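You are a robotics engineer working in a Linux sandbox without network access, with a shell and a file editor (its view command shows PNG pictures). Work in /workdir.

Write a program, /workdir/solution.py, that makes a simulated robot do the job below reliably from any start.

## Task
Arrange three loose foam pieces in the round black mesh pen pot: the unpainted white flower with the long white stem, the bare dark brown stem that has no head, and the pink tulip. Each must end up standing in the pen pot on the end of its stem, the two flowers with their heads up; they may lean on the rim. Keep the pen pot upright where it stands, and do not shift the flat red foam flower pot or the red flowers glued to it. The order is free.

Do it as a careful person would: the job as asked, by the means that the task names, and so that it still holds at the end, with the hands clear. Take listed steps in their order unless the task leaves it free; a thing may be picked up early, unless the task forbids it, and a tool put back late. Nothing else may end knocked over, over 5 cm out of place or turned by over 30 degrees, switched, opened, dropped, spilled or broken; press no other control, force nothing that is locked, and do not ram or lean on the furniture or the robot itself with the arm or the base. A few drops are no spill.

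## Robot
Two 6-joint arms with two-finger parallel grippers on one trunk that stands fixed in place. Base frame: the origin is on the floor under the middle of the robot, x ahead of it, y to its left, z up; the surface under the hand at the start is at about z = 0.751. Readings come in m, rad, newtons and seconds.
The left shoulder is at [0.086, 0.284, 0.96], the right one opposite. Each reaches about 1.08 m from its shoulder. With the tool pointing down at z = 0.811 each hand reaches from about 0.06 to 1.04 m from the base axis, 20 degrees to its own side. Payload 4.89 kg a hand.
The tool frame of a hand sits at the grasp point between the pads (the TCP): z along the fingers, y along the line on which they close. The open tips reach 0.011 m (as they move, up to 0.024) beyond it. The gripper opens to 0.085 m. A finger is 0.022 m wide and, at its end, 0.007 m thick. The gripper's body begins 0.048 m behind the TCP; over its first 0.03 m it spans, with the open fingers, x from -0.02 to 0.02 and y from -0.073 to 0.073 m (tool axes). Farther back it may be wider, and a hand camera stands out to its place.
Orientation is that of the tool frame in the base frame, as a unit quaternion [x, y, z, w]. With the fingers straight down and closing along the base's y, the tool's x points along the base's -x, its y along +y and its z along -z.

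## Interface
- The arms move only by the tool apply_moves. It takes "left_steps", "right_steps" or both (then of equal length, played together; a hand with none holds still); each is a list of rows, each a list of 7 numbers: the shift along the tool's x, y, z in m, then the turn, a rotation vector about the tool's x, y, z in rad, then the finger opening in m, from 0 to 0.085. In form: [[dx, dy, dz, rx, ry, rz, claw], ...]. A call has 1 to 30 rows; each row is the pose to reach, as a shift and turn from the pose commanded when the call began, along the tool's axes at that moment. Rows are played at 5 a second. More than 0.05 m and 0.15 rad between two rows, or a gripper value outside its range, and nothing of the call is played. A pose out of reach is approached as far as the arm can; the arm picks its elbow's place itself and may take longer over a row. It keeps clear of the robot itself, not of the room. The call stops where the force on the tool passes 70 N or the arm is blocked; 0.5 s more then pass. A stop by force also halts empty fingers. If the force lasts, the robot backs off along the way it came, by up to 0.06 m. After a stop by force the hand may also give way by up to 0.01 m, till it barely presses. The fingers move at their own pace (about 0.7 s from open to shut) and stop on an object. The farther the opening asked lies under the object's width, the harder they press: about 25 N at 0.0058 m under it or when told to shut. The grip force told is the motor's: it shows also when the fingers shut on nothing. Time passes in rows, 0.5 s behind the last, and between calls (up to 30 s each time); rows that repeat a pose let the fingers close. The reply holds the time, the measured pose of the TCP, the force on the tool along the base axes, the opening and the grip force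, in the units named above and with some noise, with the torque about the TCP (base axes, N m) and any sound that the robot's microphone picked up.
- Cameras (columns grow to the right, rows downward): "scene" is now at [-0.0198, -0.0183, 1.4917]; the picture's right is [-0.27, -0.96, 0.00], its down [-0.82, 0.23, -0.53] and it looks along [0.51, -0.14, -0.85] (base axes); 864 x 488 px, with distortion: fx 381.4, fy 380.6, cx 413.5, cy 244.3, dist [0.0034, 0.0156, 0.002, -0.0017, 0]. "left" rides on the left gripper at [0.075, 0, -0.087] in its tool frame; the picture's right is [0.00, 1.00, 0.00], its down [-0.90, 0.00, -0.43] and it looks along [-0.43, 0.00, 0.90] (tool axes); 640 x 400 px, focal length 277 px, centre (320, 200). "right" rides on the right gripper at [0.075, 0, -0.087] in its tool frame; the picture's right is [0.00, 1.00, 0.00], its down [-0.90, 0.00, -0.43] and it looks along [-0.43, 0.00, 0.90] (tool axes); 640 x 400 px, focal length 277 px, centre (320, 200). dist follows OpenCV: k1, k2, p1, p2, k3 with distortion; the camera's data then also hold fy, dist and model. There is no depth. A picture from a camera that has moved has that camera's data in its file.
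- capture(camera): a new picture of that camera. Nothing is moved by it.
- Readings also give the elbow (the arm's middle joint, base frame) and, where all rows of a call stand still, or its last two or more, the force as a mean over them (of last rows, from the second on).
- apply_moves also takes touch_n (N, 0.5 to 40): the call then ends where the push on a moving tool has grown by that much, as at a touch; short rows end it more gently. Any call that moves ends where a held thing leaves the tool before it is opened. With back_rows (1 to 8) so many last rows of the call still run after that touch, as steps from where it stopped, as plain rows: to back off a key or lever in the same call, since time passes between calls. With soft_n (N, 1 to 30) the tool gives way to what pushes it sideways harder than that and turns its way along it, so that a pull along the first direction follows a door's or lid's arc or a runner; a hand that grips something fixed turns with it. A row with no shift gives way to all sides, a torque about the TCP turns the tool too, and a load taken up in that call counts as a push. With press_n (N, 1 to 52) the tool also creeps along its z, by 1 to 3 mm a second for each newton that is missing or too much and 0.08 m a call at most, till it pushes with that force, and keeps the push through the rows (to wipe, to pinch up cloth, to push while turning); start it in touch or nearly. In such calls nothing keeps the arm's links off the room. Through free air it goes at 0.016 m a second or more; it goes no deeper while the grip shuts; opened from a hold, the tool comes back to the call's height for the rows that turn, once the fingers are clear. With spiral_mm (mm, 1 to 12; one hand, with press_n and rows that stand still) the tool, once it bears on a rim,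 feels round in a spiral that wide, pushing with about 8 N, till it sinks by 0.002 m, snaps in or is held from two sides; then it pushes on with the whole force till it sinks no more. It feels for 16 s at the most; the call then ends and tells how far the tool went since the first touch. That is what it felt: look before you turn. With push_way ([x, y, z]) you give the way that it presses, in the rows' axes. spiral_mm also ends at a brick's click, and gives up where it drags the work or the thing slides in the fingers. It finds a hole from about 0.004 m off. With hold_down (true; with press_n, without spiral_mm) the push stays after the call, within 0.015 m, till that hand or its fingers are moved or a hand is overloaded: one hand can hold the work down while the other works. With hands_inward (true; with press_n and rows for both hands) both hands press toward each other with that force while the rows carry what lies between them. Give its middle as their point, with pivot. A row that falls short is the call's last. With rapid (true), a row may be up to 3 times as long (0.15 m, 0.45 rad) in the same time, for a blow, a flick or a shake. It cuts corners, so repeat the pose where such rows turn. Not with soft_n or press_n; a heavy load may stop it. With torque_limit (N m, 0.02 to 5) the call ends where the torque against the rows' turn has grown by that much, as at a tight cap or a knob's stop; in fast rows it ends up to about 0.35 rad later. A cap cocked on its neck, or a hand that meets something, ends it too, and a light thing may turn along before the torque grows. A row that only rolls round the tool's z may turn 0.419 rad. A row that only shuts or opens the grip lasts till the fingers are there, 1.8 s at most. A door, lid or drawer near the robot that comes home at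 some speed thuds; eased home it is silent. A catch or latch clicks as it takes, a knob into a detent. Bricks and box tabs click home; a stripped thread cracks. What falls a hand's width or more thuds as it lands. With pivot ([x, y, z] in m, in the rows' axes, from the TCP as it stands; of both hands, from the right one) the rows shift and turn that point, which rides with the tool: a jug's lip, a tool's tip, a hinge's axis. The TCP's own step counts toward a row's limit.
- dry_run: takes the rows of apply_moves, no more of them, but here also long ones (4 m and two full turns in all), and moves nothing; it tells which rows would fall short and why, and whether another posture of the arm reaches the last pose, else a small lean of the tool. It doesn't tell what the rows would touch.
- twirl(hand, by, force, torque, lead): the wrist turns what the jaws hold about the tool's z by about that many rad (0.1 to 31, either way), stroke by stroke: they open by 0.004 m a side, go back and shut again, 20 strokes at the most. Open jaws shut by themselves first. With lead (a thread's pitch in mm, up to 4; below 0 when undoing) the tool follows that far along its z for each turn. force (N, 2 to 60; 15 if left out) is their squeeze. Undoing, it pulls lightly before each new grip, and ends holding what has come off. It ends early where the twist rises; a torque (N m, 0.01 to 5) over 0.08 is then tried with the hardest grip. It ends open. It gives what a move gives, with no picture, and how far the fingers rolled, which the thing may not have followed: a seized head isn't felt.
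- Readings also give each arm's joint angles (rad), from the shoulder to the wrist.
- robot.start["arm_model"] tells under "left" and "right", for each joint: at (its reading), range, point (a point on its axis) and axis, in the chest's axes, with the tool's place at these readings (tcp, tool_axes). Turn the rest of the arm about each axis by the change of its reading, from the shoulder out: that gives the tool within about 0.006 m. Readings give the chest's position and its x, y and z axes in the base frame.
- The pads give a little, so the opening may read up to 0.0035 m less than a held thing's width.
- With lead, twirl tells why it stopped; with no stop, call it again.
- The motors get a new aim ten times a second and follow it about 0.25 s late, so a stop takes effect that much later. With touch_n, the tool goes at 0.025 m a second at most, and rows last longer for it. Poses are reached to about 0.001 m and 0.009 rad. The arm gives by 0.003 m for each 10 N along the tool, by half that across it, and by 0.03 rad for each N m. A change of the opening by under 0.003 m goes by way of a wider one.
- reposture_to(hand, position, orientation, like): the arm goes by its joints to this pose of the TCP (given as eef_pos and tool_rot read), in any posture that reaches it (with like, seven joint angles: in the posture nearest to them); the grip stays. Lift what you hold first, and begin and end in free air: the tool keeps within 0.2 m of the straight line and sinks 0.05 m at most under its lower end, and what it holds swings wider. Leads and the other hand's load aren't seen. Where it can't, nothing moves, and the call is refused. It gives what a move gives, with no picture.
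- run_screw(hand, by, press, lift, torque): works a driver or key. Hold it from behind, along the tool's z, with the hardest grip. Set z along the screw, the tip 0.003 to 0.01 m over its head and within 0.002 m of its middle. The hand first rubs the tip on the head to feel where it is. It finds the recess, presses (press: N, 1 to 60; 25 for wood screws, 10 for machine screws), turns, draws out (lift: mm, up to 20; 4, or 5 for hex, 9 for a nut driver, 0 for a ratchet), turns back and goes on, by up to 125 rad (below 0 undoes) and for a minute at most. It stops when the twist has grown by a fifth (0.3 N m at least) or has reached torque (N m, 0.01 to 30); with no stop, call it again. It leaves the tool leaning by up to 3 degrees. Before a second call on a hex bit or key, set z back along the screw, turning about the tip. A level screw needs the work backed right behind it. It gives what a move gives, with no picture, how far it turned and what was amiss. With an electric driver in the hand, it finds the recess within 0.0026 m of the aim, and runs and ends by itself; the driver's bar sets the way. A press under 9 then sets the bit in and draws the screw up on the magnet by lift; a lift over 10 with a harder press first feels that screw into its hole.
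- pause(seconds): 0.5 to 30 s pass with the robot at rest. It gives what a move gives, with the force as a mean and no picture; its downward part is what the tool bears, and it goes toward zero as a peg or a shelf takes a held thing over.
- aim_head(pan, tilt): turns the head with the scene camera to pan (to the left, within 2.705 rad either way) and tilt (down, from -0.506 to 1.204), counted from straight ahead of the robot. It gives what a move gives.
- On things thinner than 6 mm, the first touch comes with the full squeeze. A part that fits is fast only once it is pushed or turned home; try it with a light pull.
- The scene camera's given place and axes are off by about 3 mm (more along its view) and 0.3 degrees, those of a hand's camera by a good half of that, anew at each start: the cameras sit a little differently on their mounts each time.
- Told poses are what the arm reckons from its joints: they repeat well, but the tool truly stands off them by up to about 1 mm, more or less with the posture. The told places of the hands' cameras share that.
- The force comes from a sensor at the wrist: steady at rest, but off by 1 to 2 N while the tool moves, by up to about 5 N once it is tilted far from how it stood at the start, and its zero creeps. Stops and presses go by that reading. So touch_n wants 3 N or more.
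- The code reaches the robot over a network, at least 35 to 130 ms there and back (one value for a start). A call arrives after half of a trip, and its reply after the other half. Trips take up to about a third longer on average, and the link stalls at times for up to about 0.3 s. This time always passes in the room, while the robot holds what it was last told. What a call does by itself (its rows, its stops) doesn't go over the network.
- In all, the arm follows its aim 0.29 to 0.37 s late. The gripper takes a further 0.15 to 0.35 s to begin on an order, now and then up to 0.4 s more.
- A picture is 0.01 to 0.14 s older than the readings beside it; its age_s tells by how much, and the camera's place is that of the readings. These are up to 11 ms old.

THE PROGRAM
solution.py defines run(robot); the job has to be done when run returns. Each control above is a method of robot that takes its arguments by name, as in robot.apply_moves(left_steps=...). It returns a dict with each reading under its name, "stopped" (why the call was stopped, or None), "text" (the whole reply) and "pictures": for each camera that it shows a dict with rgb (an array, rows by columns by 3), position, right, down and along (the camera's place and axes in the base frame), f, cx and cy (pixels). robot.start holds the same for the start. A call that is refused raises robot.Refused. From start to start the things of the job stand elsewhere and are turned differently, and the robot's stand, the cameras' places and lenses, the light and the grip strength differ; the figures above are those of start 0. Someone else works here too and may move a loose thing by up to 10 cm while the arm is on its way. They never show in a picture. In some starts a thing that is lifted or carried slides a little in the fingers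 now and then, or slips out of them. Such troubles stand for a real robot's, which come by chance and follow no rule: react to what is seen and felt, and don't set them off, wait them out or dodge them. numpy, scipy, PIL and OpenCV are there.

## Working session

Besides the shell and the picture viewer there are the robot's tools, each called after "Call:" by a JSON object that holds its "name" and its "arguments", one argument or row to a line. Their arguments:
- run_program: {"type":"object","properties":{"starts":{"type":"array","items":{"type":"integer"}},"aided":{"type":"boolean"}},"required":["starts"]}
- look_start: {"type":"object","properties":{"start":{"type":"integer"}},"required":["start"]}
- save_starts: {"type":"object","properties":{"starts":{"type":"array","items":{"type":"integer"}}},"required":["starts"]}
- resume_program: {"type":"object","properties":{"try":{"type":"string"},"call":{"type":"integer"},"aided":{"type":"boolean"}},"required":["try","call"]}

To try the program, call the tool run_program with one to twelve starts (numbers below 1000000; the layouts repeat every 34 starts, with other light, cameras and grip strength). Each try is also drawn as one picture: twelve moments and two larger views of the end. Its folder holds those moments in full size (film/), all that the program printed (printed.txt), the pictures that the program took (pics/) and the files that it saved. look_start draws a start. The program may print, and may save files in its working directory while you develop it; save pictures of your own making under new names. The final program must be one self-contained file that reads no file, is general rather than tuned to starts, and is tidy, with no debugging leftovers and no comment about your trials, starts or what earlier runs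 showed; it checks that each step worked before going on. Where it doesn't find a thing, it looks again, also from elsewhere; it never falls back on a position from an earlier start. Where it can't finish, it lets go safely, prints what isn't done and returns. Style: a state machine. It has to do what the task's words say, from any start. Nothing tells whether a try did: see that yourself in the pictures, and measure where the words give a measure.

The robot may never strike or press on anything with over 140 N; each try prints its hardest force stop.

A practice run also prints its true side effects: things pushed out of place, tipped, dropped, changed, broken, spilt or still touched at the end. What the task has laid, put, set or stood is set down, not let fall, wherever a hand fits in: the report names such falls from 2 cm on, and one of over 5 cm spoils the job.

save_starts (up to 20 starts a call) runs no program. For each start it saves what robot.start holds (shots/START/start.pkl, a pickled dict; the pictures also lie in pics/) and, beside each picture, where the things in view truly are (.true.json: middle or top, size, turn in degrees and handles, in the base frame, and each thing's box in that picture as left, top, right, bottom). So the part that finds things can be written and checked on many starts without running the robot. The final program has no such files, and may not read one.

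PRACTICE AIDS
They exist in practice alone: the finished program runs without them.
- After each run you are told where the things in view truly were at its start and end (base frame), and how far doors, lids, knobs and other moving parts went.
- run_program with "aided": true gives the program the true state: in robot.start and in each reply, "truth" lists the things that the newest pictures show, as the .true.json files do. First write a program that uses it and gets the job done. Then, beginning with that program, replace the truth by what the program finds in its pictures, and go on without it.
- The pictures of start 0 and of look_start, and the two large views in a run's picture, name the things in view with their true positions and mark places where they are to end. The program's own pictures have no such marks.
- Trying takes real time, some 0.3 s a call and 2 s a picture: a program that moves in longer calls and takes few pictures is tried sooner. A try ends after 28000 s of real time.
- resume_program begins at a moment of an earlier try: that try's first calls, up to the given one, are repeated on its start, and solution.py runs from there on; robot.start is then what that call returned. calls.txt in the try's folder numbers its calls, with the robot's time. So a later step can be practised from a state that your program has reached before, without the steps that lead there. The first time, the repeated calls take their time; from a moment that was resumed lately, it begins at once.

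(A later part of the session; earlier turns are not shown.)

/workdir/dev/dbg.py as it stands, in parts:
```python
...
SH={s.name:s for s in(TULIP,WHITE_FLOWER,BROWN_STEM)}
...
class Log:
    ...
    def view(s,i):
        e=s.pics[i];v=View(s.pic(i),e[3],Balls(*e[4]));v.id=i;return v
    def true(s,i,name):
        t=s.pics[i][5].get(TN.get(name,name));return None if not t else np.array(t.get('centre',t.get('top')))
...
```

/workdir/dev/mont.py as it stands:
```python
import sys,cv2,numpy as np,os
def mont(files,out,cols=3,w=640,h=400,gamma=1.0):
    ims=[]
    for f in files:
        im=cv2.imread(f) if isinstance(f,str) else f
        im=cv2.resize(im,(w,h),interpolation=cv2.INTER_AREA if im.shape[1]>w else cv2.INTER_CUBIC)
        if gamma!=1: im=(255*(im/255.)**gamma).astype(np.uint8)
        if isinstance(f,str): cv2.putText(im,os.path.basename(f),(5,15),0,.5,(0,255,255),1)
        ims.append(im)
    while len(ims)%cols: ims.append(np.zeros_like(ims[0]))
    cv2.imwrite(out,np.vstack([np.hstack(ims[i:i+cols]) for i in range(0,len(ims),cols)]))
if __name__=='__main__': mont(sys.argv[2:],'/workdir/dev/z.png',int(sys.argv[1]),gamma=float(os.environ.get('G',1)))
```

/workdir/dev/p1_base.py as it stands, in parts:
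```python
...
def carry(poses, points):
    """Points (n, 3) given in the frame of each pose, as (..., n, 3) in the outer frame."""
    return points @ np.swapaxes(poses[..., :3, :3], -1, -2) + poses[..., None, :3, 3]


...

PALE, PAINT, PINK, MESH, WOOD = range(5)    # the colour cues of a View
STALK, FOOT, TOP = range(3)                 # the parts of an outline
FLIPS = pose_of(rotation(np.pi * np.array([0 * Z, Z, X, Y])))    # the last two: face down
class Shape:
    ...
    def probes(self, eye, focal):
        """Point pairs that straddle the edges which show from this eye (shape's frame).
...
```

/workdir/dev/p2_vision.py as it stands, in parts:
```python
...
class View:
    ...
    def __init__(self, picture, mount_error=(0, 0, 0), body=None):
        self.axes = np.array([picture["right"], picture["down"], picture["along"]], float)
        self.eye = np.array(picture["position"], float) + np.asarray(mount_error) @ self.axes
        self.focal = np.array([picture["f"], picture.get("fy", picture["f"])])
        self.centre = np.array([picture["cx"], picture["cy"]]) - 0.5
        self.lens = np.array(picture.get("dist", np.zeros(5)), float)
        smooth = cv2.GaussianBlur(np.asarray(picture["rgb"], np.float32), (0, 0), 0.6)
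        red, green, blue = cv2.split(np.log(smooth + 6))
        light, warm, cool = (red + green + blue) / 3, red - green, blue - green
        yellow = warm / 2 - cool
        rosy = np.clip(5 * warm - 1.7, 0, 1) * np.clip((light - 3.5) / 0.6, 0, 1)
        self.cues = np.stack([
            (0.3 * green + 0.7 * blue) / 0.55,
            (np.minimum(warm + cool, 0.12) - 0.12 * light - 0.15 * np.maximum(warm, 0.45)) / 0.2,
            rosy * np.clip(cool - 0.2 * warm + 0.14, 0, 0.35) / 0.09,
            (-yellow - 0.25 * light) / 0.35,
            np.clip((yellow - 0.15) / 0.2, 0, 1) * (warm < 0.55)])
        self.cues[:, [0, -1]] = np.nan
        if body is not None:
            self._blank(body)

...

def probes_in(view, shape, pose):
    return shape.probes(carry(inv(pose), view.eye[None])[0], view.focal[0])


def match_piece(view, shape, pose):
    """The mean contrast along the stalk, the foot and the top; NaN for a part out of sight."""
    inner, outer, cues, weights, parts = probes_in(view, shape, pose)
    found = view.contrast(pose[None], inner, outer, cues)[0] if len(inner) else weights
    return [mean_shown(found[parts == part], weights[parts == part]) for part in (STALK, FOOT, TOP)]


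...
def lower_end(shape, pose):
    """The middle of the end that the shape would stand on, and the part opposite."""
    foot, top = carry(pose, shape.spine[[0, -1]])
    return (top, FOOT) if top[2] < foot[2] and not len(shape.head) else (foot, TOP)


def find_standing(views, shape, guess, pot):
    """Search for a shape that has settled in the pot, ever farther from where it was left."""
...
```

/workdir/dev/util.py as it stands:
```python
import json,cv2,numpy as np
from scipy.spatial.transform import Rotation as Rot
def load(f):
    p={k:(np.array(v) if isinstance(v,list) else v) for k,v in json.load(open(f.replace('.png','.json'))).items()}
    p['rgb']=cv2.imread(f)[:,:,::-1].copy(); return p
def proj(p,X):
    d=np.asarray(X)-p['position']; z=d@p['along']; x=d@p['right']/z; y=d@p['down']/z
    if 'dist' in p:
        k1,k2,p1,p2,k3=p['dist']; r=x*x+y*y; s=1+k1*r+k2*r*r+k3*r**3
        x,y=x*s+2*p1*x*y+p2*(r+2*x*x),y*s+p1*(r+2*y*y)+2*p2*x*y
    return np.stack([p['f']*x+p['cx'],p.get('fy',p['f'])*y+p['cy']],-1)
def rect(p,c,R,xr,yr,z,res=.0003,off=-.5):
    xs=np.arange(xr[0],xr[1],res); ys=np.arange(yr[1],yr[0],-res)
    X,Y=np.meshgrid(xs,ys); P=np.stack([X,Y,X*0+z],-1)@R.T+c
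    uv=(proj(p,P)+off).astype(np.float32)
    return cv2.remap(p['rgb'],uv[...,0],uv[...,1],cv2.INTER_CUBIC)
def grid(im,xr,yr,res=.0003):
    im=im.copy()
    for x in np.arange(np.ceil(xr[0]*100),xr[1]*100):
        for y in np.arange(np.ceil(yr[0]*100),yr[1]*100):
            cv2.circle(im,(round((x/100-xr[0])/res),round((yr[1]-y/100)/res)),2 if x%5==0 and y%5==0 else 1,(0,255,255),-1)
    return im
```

```bash
cd /workdir; grep -v '^      #' runs/007_start1/printed.txt | cut -c1-250 | head -120; cat dev/ov.py
```

```text
== prepare t=0 cpu=0
{'scene': array([0., 0., 0.]), 'left': array([-0.001,  0.002, -0.   ]), 'right': array([-0.   ,  0.001,  0.002])}
== find_pot t=0 cpu=0
    find_pot_near [6, 8] [0.414 0.008 0.75 ] [0.498 0.56 ] ERR [-0.  -0.2]
== survey t=15.5 cpu=1
    find_lying [10] pink tulip 0.58 at [0.705 0.007 0.793] ax [-1.    0.01  0.03] n [0.04 0.28 0.96] ERR [ 6.9  3.  -6.5] [[0.5, 0.29, 0.78]]  5.8s
    find_lying [10] white flower 0.86 at [ 0.4   -0.234  0.755] ax [ 0.69 -0.72  0.  ] n [-0.  0.  1.] ERR [ 2.   3.9 -0. ] [[0.97, 0.96, 0.76]]  5.2s
    find_lying [10] brown stem 0.53 at [0.373 0.199 0.755] ax [ 0.94 -0.33 -0.  ] n [ 0. -0.  1.] ERR [ 2.9 -1.   0. ] [[0.52, 0.58, 0.55]]  4.3s
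    find_pot_near [10] [0.417 0.01  0.75 ] [0.366] ERR [2.8 2.2]
== inspect t=20.4 cpu=17
    find_lying [12, 14] brown stem 0.62 at [0.371 0.196 0.755] ax [ 0.95 -0.32 -0.  ] n [0. 0. 1.] ERR [ 0.6 -4.1 -0. ] [[0.61, 0.7, 0.63], [0.72, 0.67, 0.48]]  2.6s
== approach t=42.5 cpu=20
== check_unmoved t=56.3 cpu=24
     at [0.371 0.196 0.755] ax [ 0.95 -0.32 -0.  ] n [0. 0. 1.] ERR [ 0.7 -4.3 -0. ] [0.58 0.68 0.59]
== check_unmoved t=59.2 cpu=24
     at [0.37  0.197 0.755] ax [ 0.95 -0.32 -0.  ] n [0. 0. 1.] ERR [ 0.4 -3.1 -0. ] [0.64  nan 0.61]
    plan left tilt 0.60 A0 st 0.06 score 24.3 way 158 lean at [0.377 0.021 0.849]
== grip t=59.2 cpu=25
== carry t=67.8 cpu=25
== aim t=74.2 cpu=25
    find_pot_near [26, 28] [0.414 0.007 0.75 ] [0.524 0.476] ERR [-0.2 -1.1]
    fit_held [26, 28, 29] brown stem foot moved [ 0.1 -1.5 -0.8] gain 0.05 at [0.4   0.016 0.991] ax [-0.1   0.08  0.99] n [ 0.56  0.83 -0.01] ERR [-4.4  2.9  0.2] [[0.84, 0.89, nan], [-0.05, 0.78, nan], [0.68, nan, nan]]  0.1s
    fit_held [26, 28, 29] brown stem foot moved [ 0.1 -1.5 -0.7] gain 0.05 at [0.4   0.016 0.991] ax [-0.11  0.09  0.99] n [ 0.56  0.83 -0.01] ERR [-4.4  2.8  0.3] [[0.84, 0.9, nan], [-0.05, 0.78, nan], [0.68, nan, nan]]  0.5s
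    plan left tilt 0.60 A0 st 0.06 score 25.6 way 165 lean at [0.377 0.022 0.849]
AIM (brown stem): it does not show clearly in the fingers
== recover t=82.2 cpu=26
== carry t=82.2 cpu=26
== aim t=89.0 cpu=26
    find_pot_near [33, 35] [0.413 0.006 0.75 ] [0.536 0.512] ERR [-1.2 -1.6]
    fit_held [33, 35, 36] brown stem foot moved [-0.5 -0.9 -2.5] gain 0.13 at [0.414 0.01  0.99 ] ax [-0.1   0.07  0.99] n [ 0.57  0.82 -0.  ] ERR [-4.3  2.3 -0.5] [[0.88, 0.93, nan], [-0.01, 0.94, nan], [0.7, nan, nan]]  0.1s
    fit_held [33, 35, 36] brown stem foot moved [-0.5 -0.9 -2.5] gain 0.13 at [0.414 0.01  0.99 ] ax [-0.1   0.07  0.99] n [ 0.57  0.82 -0.  ] ERR [-4.3  2.3 -0.5] [[0.88, 0.93, nan], [-0.02, 0.94, nan], [0.71, nan, nan]]  0.5s
    plan left tilt 0.60 A0 st 0.06 score 25.6 way 164 lean at [0.377 0.022 0.849]
AIM (brown stem): it does not show clearly in the fingers
== recover t=96.0 cpu=27
== carry t=96.0 cpu=27
== aim t=102.6 cpu=27
    find_pot_near [40, 42] [0.413 0.006 0.75 ] [0.536 0.504] ERR [-1.2 -1.7]
    fit_held [40, 42, 43] brown stem foot moved [-0.5 -3.2  1.3] gain 0.05 at [0.408 0.008 0.994] ax [-0.11  0.08  0.99] n [ 0.56  0.83 -0.01] ERR [-4.2  2.5  2.8] [[0.66, 0.9, nan], [-0.02, 0.94, nan], [0.69, nan, nan]]  0.1s
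    fit_held [40, 42, 43] brown stem foot moved [ 0.8  0.9 -4.3] gain 0.07 at [0.409 0.009 0.988] ax [-0.11  0.05  0.99] n [0.57 0.82 0.02] ERR [-3.3  3.3 -2.6] [[0.71, 0.9, nan], [-0.05, 0.96, nan], [0.7, nan, nan]]  0.5s
    plan left tilt 0.60 A0 st 0.06 score 25.5 way 166 lean at [0.375 0.017 0.849]
AIM (brown stem): it does not show clearly in the fingers
== recover t=109.5 cpu=28
== carry t=109.5 cpu=28
== aim t=116.0 cpu=28
    find_pot_near [47, 49] [0.414 0.007 0.75 ] [0.513 0.484] ERR [-0.4 -1.5]
    fit_held [47, 49, 50] brown stem foot moved [ 0.6 -1.3 -4.4] gain 0.05 at [0.409 0.008 0.988] ax [-0.11  0.07  0.99] n [ 0.49  0.87 -0.  ] ERR [-4.4  0.6 -2.8] [[0.74, 0.7, nan], [0.79, 0.47, nan], [0.69, nan, nan]]  0.2s
    plan left tilt 0.59 A0 st 0.06 score 25.5 way 163 lean at [0.377 0.019 0.849]
== lower t=123.5 cpu=29
    find_pot_near [52] [0.412 0.007 0.75 ] [0.517] ERR [-1.8 -1.5]
    fit_held [52, 53] brown stem foot moved [-4.  -0.4 -1.4] gain 0.13 at [0.399 0.011 0.991] ax [-0.09  0.06  0.99] n [ 0.52  0.86 -0.  ] ERR [-5.8  0.9 -5. ] [[0.82, 0.56, nan], [0.69, nan, nan]]  0.3s
    find_pot_near [55] [0.412 0.007 0.75 ] [0.499] ERR [-1.5 -1.4]
    fit_held [55, 56] brown stem foot moved [-4.1 -0.4 -3.9] gain 0.14 at [0.399 0.009 0.878] ax [-0.09  0.06  0.99] n [ 0.5   0.87 -0.01] ERR [-6.6  0.4 -6.6] [[0.75, 0.19, 0.71], [0.7, nan, nan]]  0.3s
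LOWER (brown stem): it has slid in the fingers
== recover t=131.2 cpu=29
== carry t=134.7 cpu=29
== aim t=140.2 cpu=29
    find_pot_near [61, 63] [0.414 0.007 0.75 ] [0.541 0.52 ] ERR [-0. -1.]
    fit_held [61, 63, 64] brown stem foot moved [0.5 0.5 1. ] gain 0.04 at [0.409 0.014 0.994] ax [-0.11  0.06  0.99] n [0.51 0.86 0.01] ERR [-4.3  2.3 -2.2] [[0.81, 0.91, nan], [0.91, 0.97, nan], [0.7, nan, nan]]  0.2s
    plan left tilt 0.60 A0 st 0.06 score 25.4 way 165 lean at [0.379 0.026 0.849]
== lower t=147.1 cpu=30
    find_pot_near [66] [0.414 0.007 0.75 ] [0.524] ERR [-0.1 -0.8]
    fit_held [66, 67] brown stem foot moved [-0.4  0.2 -2.1] gain 0.01 at [0.403 0.019 0.99 ] ax [-0.11  0.07  0.99] n [0.57 0.82 0.  ] ERR [-3.6  1.8 -3.9] [[0.91, 0.98, nan], [0.69, nan, nan]]  0.2s
    find_pot_near [69] [0.414 0.007 0.75 ] [0.51] ERR [ 0.3 -0.9]
    fit_held [69, 70] brown stem foot moved [-3.2  1.6 -2.5] gain 0.11 at [0.402 0.02  0.879] ax [-0.09  0.06  0.99] n [ 0.54  0.84 -0.  ] ERR [-5.2  3.2 -4.7] [[0.93, 0.93, 0.5], [0.68, nan, nan]]  0.2s
== release t=159.2 cpu=31
== verify t=165.2 cpu=31
    find_pot_near [79, 81] [0.414 0.009 0.75 ] [0.483 0.521] ERR [0.4 0.8]
    find_standing [79, 81] brown stem 0.81 at [0.378 0.026 0.844] ax [-0.61  0.19  0.77] n [0.43 0.89 0.12] ERR [-2.1  2.4 -2.5] [[0.75, 0.2, -0.08], [0.93, 0.84, 0.87]] foot [30. -3.  9.] 0.7s
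== survey t=180.2 cpu=32
    find_lying [83] pink tulip 0.59 at [0.703 0.007 0.793] ax [-1.    0.02  0.05] n [0.05 0.3  0.95] ERR [ 5.   3.  -6.4] [[0.53, 0.33, 0.78]]  1.3s
    find_lying [83] white flower 0.86 at [ 0.4   -0.234  0.755] ax [ 0.69 -0.72 -0.  ] n [ 0. -0.  1.] ERR [2.  3.6 0. ] [[0.97, 0.97, 0.76]]  1.0s
    find_pot_near [83] [0.415 0.009 0.75 ] [0.316] ERR [1.4 1.4]
== inspect t=185.6 cpu=34
    find_lying [85, 87] pink tulip 0.62 at [0.699 0.003 0.799] ax [-1.    0.03  0.03] n [0.04 0.41 0.91] ERR [ 1.3 -1.3  0.4] [[0.5, 0.38, 0.91], [0.72, -0.19, 0.89]]  4.7s
== approach t=195.7 cpu=39
== check_unmoved t=218.7 cpu=41
     at [0.699 0.004 0.797] ax [-1.    0.03  0.04] n [0.05 0.44 0.9 ] ERR [ 0.6 -0.3 -2.4] [0.5  0.35  nan]
== check_unmoved t=221.1 cpu=41
     at [0.698 0.003 0.796] ax [-1.    0.03  0.04] n [0.05 0.46 0.89] ERR [ 0.2 -0.5 -2.8] [0.57 0.32  nan]
    plan right tilt 0.60 A0 st -0.018 score 23.9 way 0 lean at [ 0.488 -0.005  0.909]
== grip t=221.1 cpu=42
== carry t=228.7 cpu=42
== aim t=235.2 cpu=42
    find_pot_near [101, 103] [0.415 0.008 0.75 ] [0.467 0.456] ERR [ 0.5 -0.1]
    fit_held [101, 103, 104] pink tulip foot moved [-0.5 -1.2 -0.4] gain 0.06 at [ 0.436 -0.009  1.057] ax [-0.    0.02  1.  ] n [-0.13 -0.99  0.02] ERR [-1.9  4.9 -0.1] [[0.73, 0.81, nan], [0.26, 0.93, nan], [0.75, nan, nan]]  0.3s
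    fit_held [101, 103, 104] pink tulip foot moved [-0.6 -1.2 -0.4] gain 0.06 at [ 0.436 -0.009  1.057] ax [-0.    0.02  1.  ] n [-0.13 -0.99  0.02] ERR [-1.9  4.8 -0.1] [[0.73, 0.82, nan], [0.26, 0.93, nan], [0.75, nan, nan]]  1.2s
    plan right tilt 0.59 A0 st -0.018 score 23.6 way 7 lean at [0.49  0.002 0.908]
== lower t=243.2 cpu=44
    find_pot_near [106] [0.414 0.009 0.75 ] [0.479] ERR [-0.2  0.7]
    fit_held [106, 107] pink tulip foot moved [-1.7  0.5 -3.2] gain 0.08 at [ 0.444 -0.003  1.054] ax [ 0.01 -0.01  1.  ] n [ 0.14 -0.99 -0.01] ERR [-3.8  4.2 -3.1] [[0.28, 0.67, nan], [0.69, nan, nan]]  0.4s
    find_pot_near [109] [0.413 0.008 0.75 ] [0.463] ERR [-0.6  0.5]
    fit_held [109, 110] pink tulip foot moved [-1.7 -1.3  0.9] gain 0.11 at [ 0.447 -0.005  0.946] ax [0.01 0.01 1.  ] n [ 0.11 -0.99  0.01] ERR [-3.4  2.9  1.2] [[0.47, 0.18, 0.42], [0.6, nan, nan]]  0.4s
== release t=256.6 cpu=45
== verify t=262.6 cpu=45
    find_pot_near [119, 121] [0.415 0.008 0.75 ] [0.397 0.436] ERR [1.2 0.4]
    find_standing [119, 121] pink tulip 0.66 at [ 0.496 -0.022  0.898] ax [ 0.48 -0.11  0.87] n [-0.44 -0.89  0.12] ERR [1.7 1.2 4.5] [[0.51, 0.68, 0.8], [0.64, 0.0, 0.85]] foot [-23.   2.   9.] 0.9s
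    find_standing [119, 121] brown stem 0.78 at [0.38  0.025 0.844] ax [-0.56  0.14  0.81] n [ 0.24  0.97 -0.  ] ERR [-0.5  1.4 -4.4] [[0.75, 0.36, 0.83], [0.69, -0.29, 0.87]] foot [28.  1.  4.] 0.6s
== survey t=276.2 cpu=47
    find_lying [123] white flower 0.86 at [ 0.4   -0.235  0.755] ax [ 0.69 -0.72  0.  ] n [0. 0. 1.] ERR [1.9 3.4 0. ] [[0.97, 0.97, 0.76]]  0.9s
    find_pot_near [123] [0.416 0.009 0.75 ] [0.322] ERR [2.  0.9]
== inspect t=282.4 cpu=48
    find_lying [125, 127] white flower 0.77 at [ 0.398 -0.236  0.755] ax [ 0.69 -0.72 -0.  ] n [ 0. -0.  1.] ERR [-0.3  1.8 -0. ] [[0.93, 0.63, 0.64], [0.93, 0.77, 0.53]]  1.6s
== approach t=292.0 cpu=50
== check_unmoved t=303.6 cpu=50
     at [ 0.398 -0.237  0.755] ax [ 0.69 -0.72  0.  ] n [-0. -0.  1.] ERR [-0.4  0.8 -0. ] [0.82 0.56 0.68]
== check_unmoved t=306.5 cpu=51
     at [ 0.398 -0.238  0.755] ax [ 0.69 -0.72  0.  ] n [-0. -0.  1.] ERR [-0.4 -0.  -0. ] [0.9 nan nan]
    plan right tilt 0.60 A0 st 0.03 score 20.9 way 173 lean at [ 0.36  -0.017  0.912]
== grip t=306.5 cpu=51
== carry t=314.8 cpu=51
== aim t=321.9 cpu=51
    find_pot_near [140, 142] [0.415 0.009 0.75 ] [0.451 0.462] ERR [0.9 0.5]
    fit_held [140, 142, 143] white flower foot moved [ 9.5 -0.1 -0. ] gain 0.43 at [ 0.388 -0.017  1.047] ax [-0.13 -0.01  0.99] n [ 0.11 -0.99  0.01] ERR [ 0.4  2.5 -0.4] [[0.83, 0.92, nan], [0.44, 0.85, nan], [0.57, nan, nan]]  0.3s
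    plan right tilt 0.58 A0 st 0.03 score 21.1 way 174 lean at [ 0.36  -0.015  0.913]
== lower t=328.6 cpu=52
    find_pot_near [145] [0.415 0.009 0.75 ] [0.47] ERR [0.9 0.9]
    fit_held [145, 146] white flower foot moved [ 0.1  1.4 -4.6] gain 0.12 at [ 0.39  -0.018  1.044] ax [-0.08 -0.01  1.  ] n [ 0.14 -0.99 -0.  ] ERR [-1.   3.2 -4.4] [[0.44, 0.83, nan], [0.77, nan, nan]]  0.4s
    find_pot_near [148] [0.414 0.009 0.75 ] [0.428] ERR [0.3 1.2]
    fit_held [148, 149] white flower foot moved [ 0.6 -0.8  1.2] gain 0.06 at [ 0.39  -0.015  0.938] ax [-0.08  0.01  1.  ] n [ 0.07 -1.    0.01] ERR [-1.1  5.6  0.6] [[0.52, 0.78, nan], [0.6, nan, nan]]  0.4s
== release t=340.1 cpu=53
from dbg import *
ims=[]
for a in sys.argv[2:]:
    if 'start' in a: L=Log(a);continue
    i=int(a);items={}
    for e in L.ev:
        if i in e[1]: items[e[2]]=e[5]
    ims.append(L.overlay(i,[(SH.get(k),v) for k,v in items.items()]))
mont(ims,'z.png',int(sys.argv[1]),480,400)
```

```bash
cd /workdir; ls -la --time-style=full-iso runs/007_start1 runs/007_start4 solution.py | cut -c24-; grep -v '^      #' runs/007_start1/printed.txt | cut -c1-230 | sed -n 121,150p; grep find_standing runs/007_start4/printed.txt | cut -c1-230
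```

```text
t 70510 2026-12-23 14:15:29.920986928 +0000 solution.py



t     4096 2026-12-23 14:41:34.877665658 +0000 .
t     4096 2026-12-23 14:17:15.909604122 +0000 ..
t     4813 1970-01-01 00:00:00.000000000 +0000 calls.txt
t     4096 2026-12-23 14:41:34.853665657 +0000 film
t  1540139 1970-01-01 00:00:00.000000000 +0000 film.png
t 37755302 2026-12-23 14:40:45.449663574 +0000 log.pkl
t    12288 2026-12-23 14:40:19.952732181 +0000 pics
t    33922 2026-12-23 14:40:45.425663573 +0000 printed.txt
t    70510 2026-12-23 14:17:15.705028381 +0000 solution.py



t     4096 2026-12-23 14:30:52.597638568 +0000 .
t     4096 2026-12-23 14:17:15.909604122 +0000 ..
t     3978 1970-01-01 00:00:00.000000000 +0000 calls.txt
t     4096 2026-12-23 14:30:52.577638567 +0000 film
t  1485304 1970-01-01 00:00:00.000000000 +0000 film.png
t 28740670 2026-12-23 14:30:23.793637353 +0000 log.pkl
t     4096 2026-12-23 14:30:05.877039950 +0000 pics
t    27034 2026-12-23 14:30:23.785064939 +0000 printed.txt
t    70510 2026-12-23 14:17:15.915080141 +0000 solution.py
== verify t=346.1 cpu=53
    find_pot_near [158, 160] [0.416 0.009 0.75 ] [0.409 0.228] ERR [2.4 0.9]
    find_standing [158, 160] pink tulip 0.72 at [ 0.502 -0.011  0.887] ax [ 0.47 -0.19  0.86] n [-0.35 -0.94 -0.02] ERR [ 7.3  7.9 -3.5] [[0.7, 0.01, 0.75], [0.7, 0.84, 0.59]] foot [-18.  21.   1.] 0.8s
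    find_standing [158, 160] white flower 0.32 at [ 0.345 -0.011  0.891] ax [-0.53 -0.01  0.85] n [ 0.36 -0.91  0.21] ERR [ 1.7  1.9 -1.8] [[0.88, 0.94, 0.37], [0.26, -0.05, 0.39]] foot [ 24. -14.   5.] 4.7s
    find_standing [158, 160] brown stem 0.82 at [0.38  0.034 0.843] ax [-0.58  0.15  0.8 ] n [0.37 0.93 0.09] ERR [-2.9  5.7 -6.4] [[0.72, 0.61, 0.94], [0.87, 0.06, -0.12]] foot [28.  8.  4.] 0.4s
== survey t=361.8 cpu=59
    find_lying [162] white flower 0.38 at [ 0.602 -0.366  0.775] ax [ 0.11  0.99 -0.04] n [-0.25 -0.01 -0.97] ERR [ 258.7 -353.3 -117.5] [[0.52, 0.79, 0.33]]  15.5s
    find_pot_near [162] [0.415 0.01  0.75 ] [0.274] ERR [1.3 1.8]
== inspect t=372.2 cpu=75
    find_lying [164, 166] white flower 0.17 at [ 0.578 -0.279  0.789] ax [ 0.15  0.95 -0.25] n [-0.23  0.29  0.93] ERR [ 235.2 -266.1 -104. ] [[0.46, 0.64, 0.13], [0.25, 0.04, 0.13]]  8.3s
INSPECT (white flower): a closer look does not show it there
== recover t=393.7 cpu=83
== survey t=393.7 cpu=83
    find_lying [168] white flower 0.38 at [ 0.6   -0.101  0.801] ax [ 0.01 -1.    0.01] n [-0.22  0.01  0.98] ERR [256.6 -88.3 -92. ] [[0.55, -0.51, 0.31]]  15.4s
    find_pot_near [168] [0.415 0.01  0.75 ] [0.274] ERR [1.3 1.6]
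== inspect t=405.0 cpu=99
    find_lying [170, 172] white flower 0.29 at [ 0.611 -0.03   0.786] ax [0.01 1.   0.07] n [ 0.14  0.07 -0.99] ERR [ 268.   -17.  -106.9] [[0.48, -0.01, 0.21], [0.61, 0.18, nan]]  7.7s
INSPECT (white flower): a closer look does not show it there
== recover t=428.0 cpu=107
== survey t=428.0 cpu=107
    find_lying [174] white flower 0.29 at [ 0.702 -0.166  0.795] ax [-0.87 -0.49 -0.02] n [ 0.07 -0.08 -0.99] ERR [ 359.2 -152.8  -98. ] [[0.36, 0.5, 0.27]]  14.8s
    find_pot_near [174] [0.415 0.01  0.75 ] [0.274] ERR [1.3 1.7]
== inspect t=439.6 cpu=122
    find_lying [176, 178] white flower 0.48 at [ 0.594 -0.117  0.782] ax [ 0.04 -1.    0.07] n [-0.85  0.01  0.52] ERR [ 251.1 -103.9 -110.9] [[0.6, nan, 0.5], [0.54, nan, 0.14]]  7.4s
== approach t=460.6 cpu=129
APPROACH (white flower): it lies where neither hand can take it
== recover t=460.6 cpu=129
== survey t=460.6 cpu=129
    find_lying [180] white flower 0.28 at [ 0.588 -0.102  0.811] ax [ 0.11 -0.99 -0.09] n [-0.19 -0.11  0.98] ERR [245.4 -89.2 -81.6] [[0.54, -0.48, 0.31]]  2.8s
    find_lying [180] white flower 0.29 at [ 0.702 -0.165  0.795] ax [-0.87 -0.49 -0.02] n [ 0.07 -0.09 -0.99] ERR [ 359.4 -152.2  -97.9] [[0.37, 0.48, 0.27]]  14.1s
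    find_standing [61, 63] pink tulip 0.44 at [0.541 0.092 0.894] ax [0.52 0.06 0.85] n [-0.01 -1.    0.08] ERR [-1.6 -0.2  3.4] [[0.83, 0.93, 0.11], [0.71, 0.96, 0.27]] foot [-27.  -5.  10.] 3.8s
    find_standing [108, 110] pink tulip 0.71 at [0.543 0.09  0.893] ax [0.52 0.09 0.85] n [-0.07 -0.99  0.15] ERR [-0.5 -1.7  2.3] [[0.77, -0.02, 0.13], [0.71, 0.24, 0.71]] foot [-27. -10.  10.] 1.1s
    find_standing [108, 110] white flower 0.59 at [0.384 0.075 0.889] ax [-0.53 -0.19  0.83] n [ 0.21 -0.97 -0.09] ERR [-0.2  0.3 -1. ] [[0.92, 0.97, 0.46], [0.74, 0.75, 0.47]] foot [24. 20.  7.] 2.1s
    find_standing [182, 184] pink tulip 0.49 at [0.542 0.094 0.893] ax [0.5  0.06 0.87] n [ 0.02 -1.    0.06] ERR [0.4 1.6 1.5] [[0.42, nan, 0.58], [0.52, 0.48, 0.18]] foot [-25.  -6.   6.] 2.5s
    find_standing [182, 184] white flower 0.52 at [0.383 0.075 0.886] ax [-0.51 -0.14  0.85] n [ 0.22 -0.97 -0.03] ERR [-1.1 -1.5 -3. ] [[0.78, 0.3, 0.36], [0.61, 0.72, 0.44]] foot [18.  9. -0.] 2.4s
    find_standing [182, 184] brown stem 0.59 at [0.493 0.111 0.847] ax [-0.51  0.01 -0.86] n [-0.07  1.    0.05] ERR [ 3.7 -0.5 -6.6] [[0.64, -0.14, nan], [0.64, 0.55, 0.58]] foot [-21.  21.   2.] 1.4s
```

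```bash
cd /workdir/dev; cat t5.py; python3 - <<'EOF'
import re
def sub(f, a, b):
    s=open(f).read(); assert s.count(a)==1,(f,a,s.count(a)); open(f,'w').write(s.replace(a,b))
# cue for upright tulip
sub('p1_base.py','PALE, PAINT, PINK, MESH, WOOD = range(5)    # the colour cues of a View\nSTALK, FOOT, TOP = range(3)                 # the parts of an outline',
 'PALE, PAINT, PINK, ROSY, MESH, WOOD = range(6)    # the colour cues of a View\nSTALK, FOOT, TOP = range(3)                       # the parts of an outline')
sub('p2_vision.py','''            rosy * np.clip(cool - 0.2 * warm + 0.14, 0, 0.35) / 0.09,
''','''            rosy * np.clip(cool - 0.2 * warm + 0.14, 0, 0.35) / 0.09,
            rosy * np.clip(warm + cool, 0, 0.6) / 0.25,
''')
sub('p2_vision.py','''def probes_in(view, shape, pose):
    return shape.probes(carry(inv(pose), view.eye[None])[0], view.focal[0])
''','''def probes_in(view, shape, pose):
    """The shape's probes for this view; pink has to be told from red only while it lies."""
    inner, outer, cues, weights, parts = shape.probes(carry(inv(pose), view.eye[None])[0], view.focal[0])
    return inner, outer, np.where((cues == PINK) & (pose[2, 0] > 0.5), ROSY, cues), weights, parts
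''')
EOF
cat > t11.py <<'EOF'
from dbg import *
for d in sys.argv[1:]:
    L=Log(d)
    for e in L.ev:
        if e[0]=='find_standing':
            V=[L.view(i) for i in e[1]];sh=SH[e[2]];t=time.process_time()
            r=find_standing(V,sh,*e[3]);tr=L.true(e[1][-1],e[2])
            print(d,e[1],e[2],f'{r.rating:.2f}',None if r.pose is None else (((r.pose[:3,3]-tr)*1000).round(1),((lower_end(sh,r.pose)[0]-e[3][1])*1000).round(),np.array([match_piece(v,sh,r.pose) for v in V]).round(2).tolist()),f'{time.process_time()-t:.1f}s')
EOF
python3 t11.py 007_start1 007_start4
```

```text
from dbg import *
for i in range(int(sys.argv[1]),34,2):
    T=shot_truth(i);p=load(f'../shots/{i}/pics/000_scene.png');v=View(p);s=f'{i} ';t=time.time()
    for sh,z in((TULIP,.8),(WHITE_FLOWER,.757),(BROWN_STEM,.757)):
        t=time.time();c=sight_piece(v,sh,np.array([.5,0,z]),.65,FLIPS[0]);t=time.time()-t
        c=[fit_piece([v],sh,a,(.005,.004,.0),(.3*(sh is TULIP),0,.04),tries=1) for a in c]
        s+=f" | {sh.name[:5]} "+' '.join(f"{min(parted(sh,a@f,T[sh]) for f in [FLIPS[0],FLIPS[3]])*1000:.0f}:{match_piece(v,sh,a).parts.round(2)}" for a in c)
    print(s,f'{t:.1f}s',flush=True)
007_start1 [79, 81] brown stem 0.80 (array([-0.8,  2.3, -5.7]), array([30., -3.,  4.]), [[0.75, 0.32, 0.07], [0.93, 0.88, 0.86]]) 0.7s
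007_start1 [119, 121] pink tulip 0.63 (array([2.2, 3.2, 4.6]), array([-24.,   2.,  10.]), [[0.52, 0.62, 0.76], [0.69, -0.04, 0.02]]) 1.4s
007_start1 [119, 121] brown stem 0.77 (array([-0.6,  1.4, -4.4]), array([28.,  1.,  4.]), [[0.75, 0.36, 0.83], [0.69, -0.28, 0.86]]) 0.7s
007_start1 [158, 160] pink tulip 0.69 (array([ 6.7,  8.7, -4.6]), array([-19.,  22.,   0.]), [[0.72, 0.04, 0.5], [0.69, 0.63, 0.69]]) 1.2s
007_start1 [158, 160] white flower 0.32 (array([ 1.6,  1.9, -1.9]), array([ 24., -14.,   5.]), [[0.88, 0.94, 0.37], [0.26, -0.05, 0.39]]) 6.4s
007_start1 [158, 160] brown stem 0.82 (array([-3. ,  5.8, -6.6]), array([27.,  8.,  4.]), [[0.72, 0.55, 0.94], [0.87, 0.03, -0.13]]) 0.6s
007_start4 [61, 63] pink tulip 0.68 (array([-1.9,  0.6,  3.4]), array([-27.,  -6.,  10.]), [[0.84, 0.92, 0.61], [0.76, 0.94, 0.42]]) 0.9s
007_start4 [108, 110] pink tulip 0.78 (array([-0.2, -1.5,  2.3]), array([-27., -10.,  10.]), [[0.77, -0.03, 0.46], [0.72, 0.24, 0.85]]) 1.2s
007_start4 [108, 110] white flower 0.59 (array([ 0.5, -1.4, -1. ]), array([24., 19.,  7.]), [[0.91, 0.81, 0.49], [0.72, 0.73, 0.37]]) 2.2s
007_start4 [182, 184] pink tulip 0.56 (array([2.3, 2.7, 0.1]), array([-25.,  -6.,   6.]), [[0.41, 0.97, 0.7], [0.52, 0.45, 0.76]]) 2.4s
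007_start4 [182, 184] white flower 0.53 (array([-1.2, -1.5, -3.1]), array([18.,  9., -0.]), [[0.78, 0.3, 0.36], [0.61, 0.72, 0.45]]) 3.2s
007_start4 [182, 184] brown stem 0.53 (array([ 4.7,  1.4, -5.4]), array([-20.,  22.,   4.]), [[0.61, -0.51, -0.69], [0.64, 0.45, 0.65]]) 2.9s
```

```bash
cd /workdir/dev; python3 ov.py 3 007_start1 121 158 160 007_start4 63 182 184
```

```text
(no output)
```

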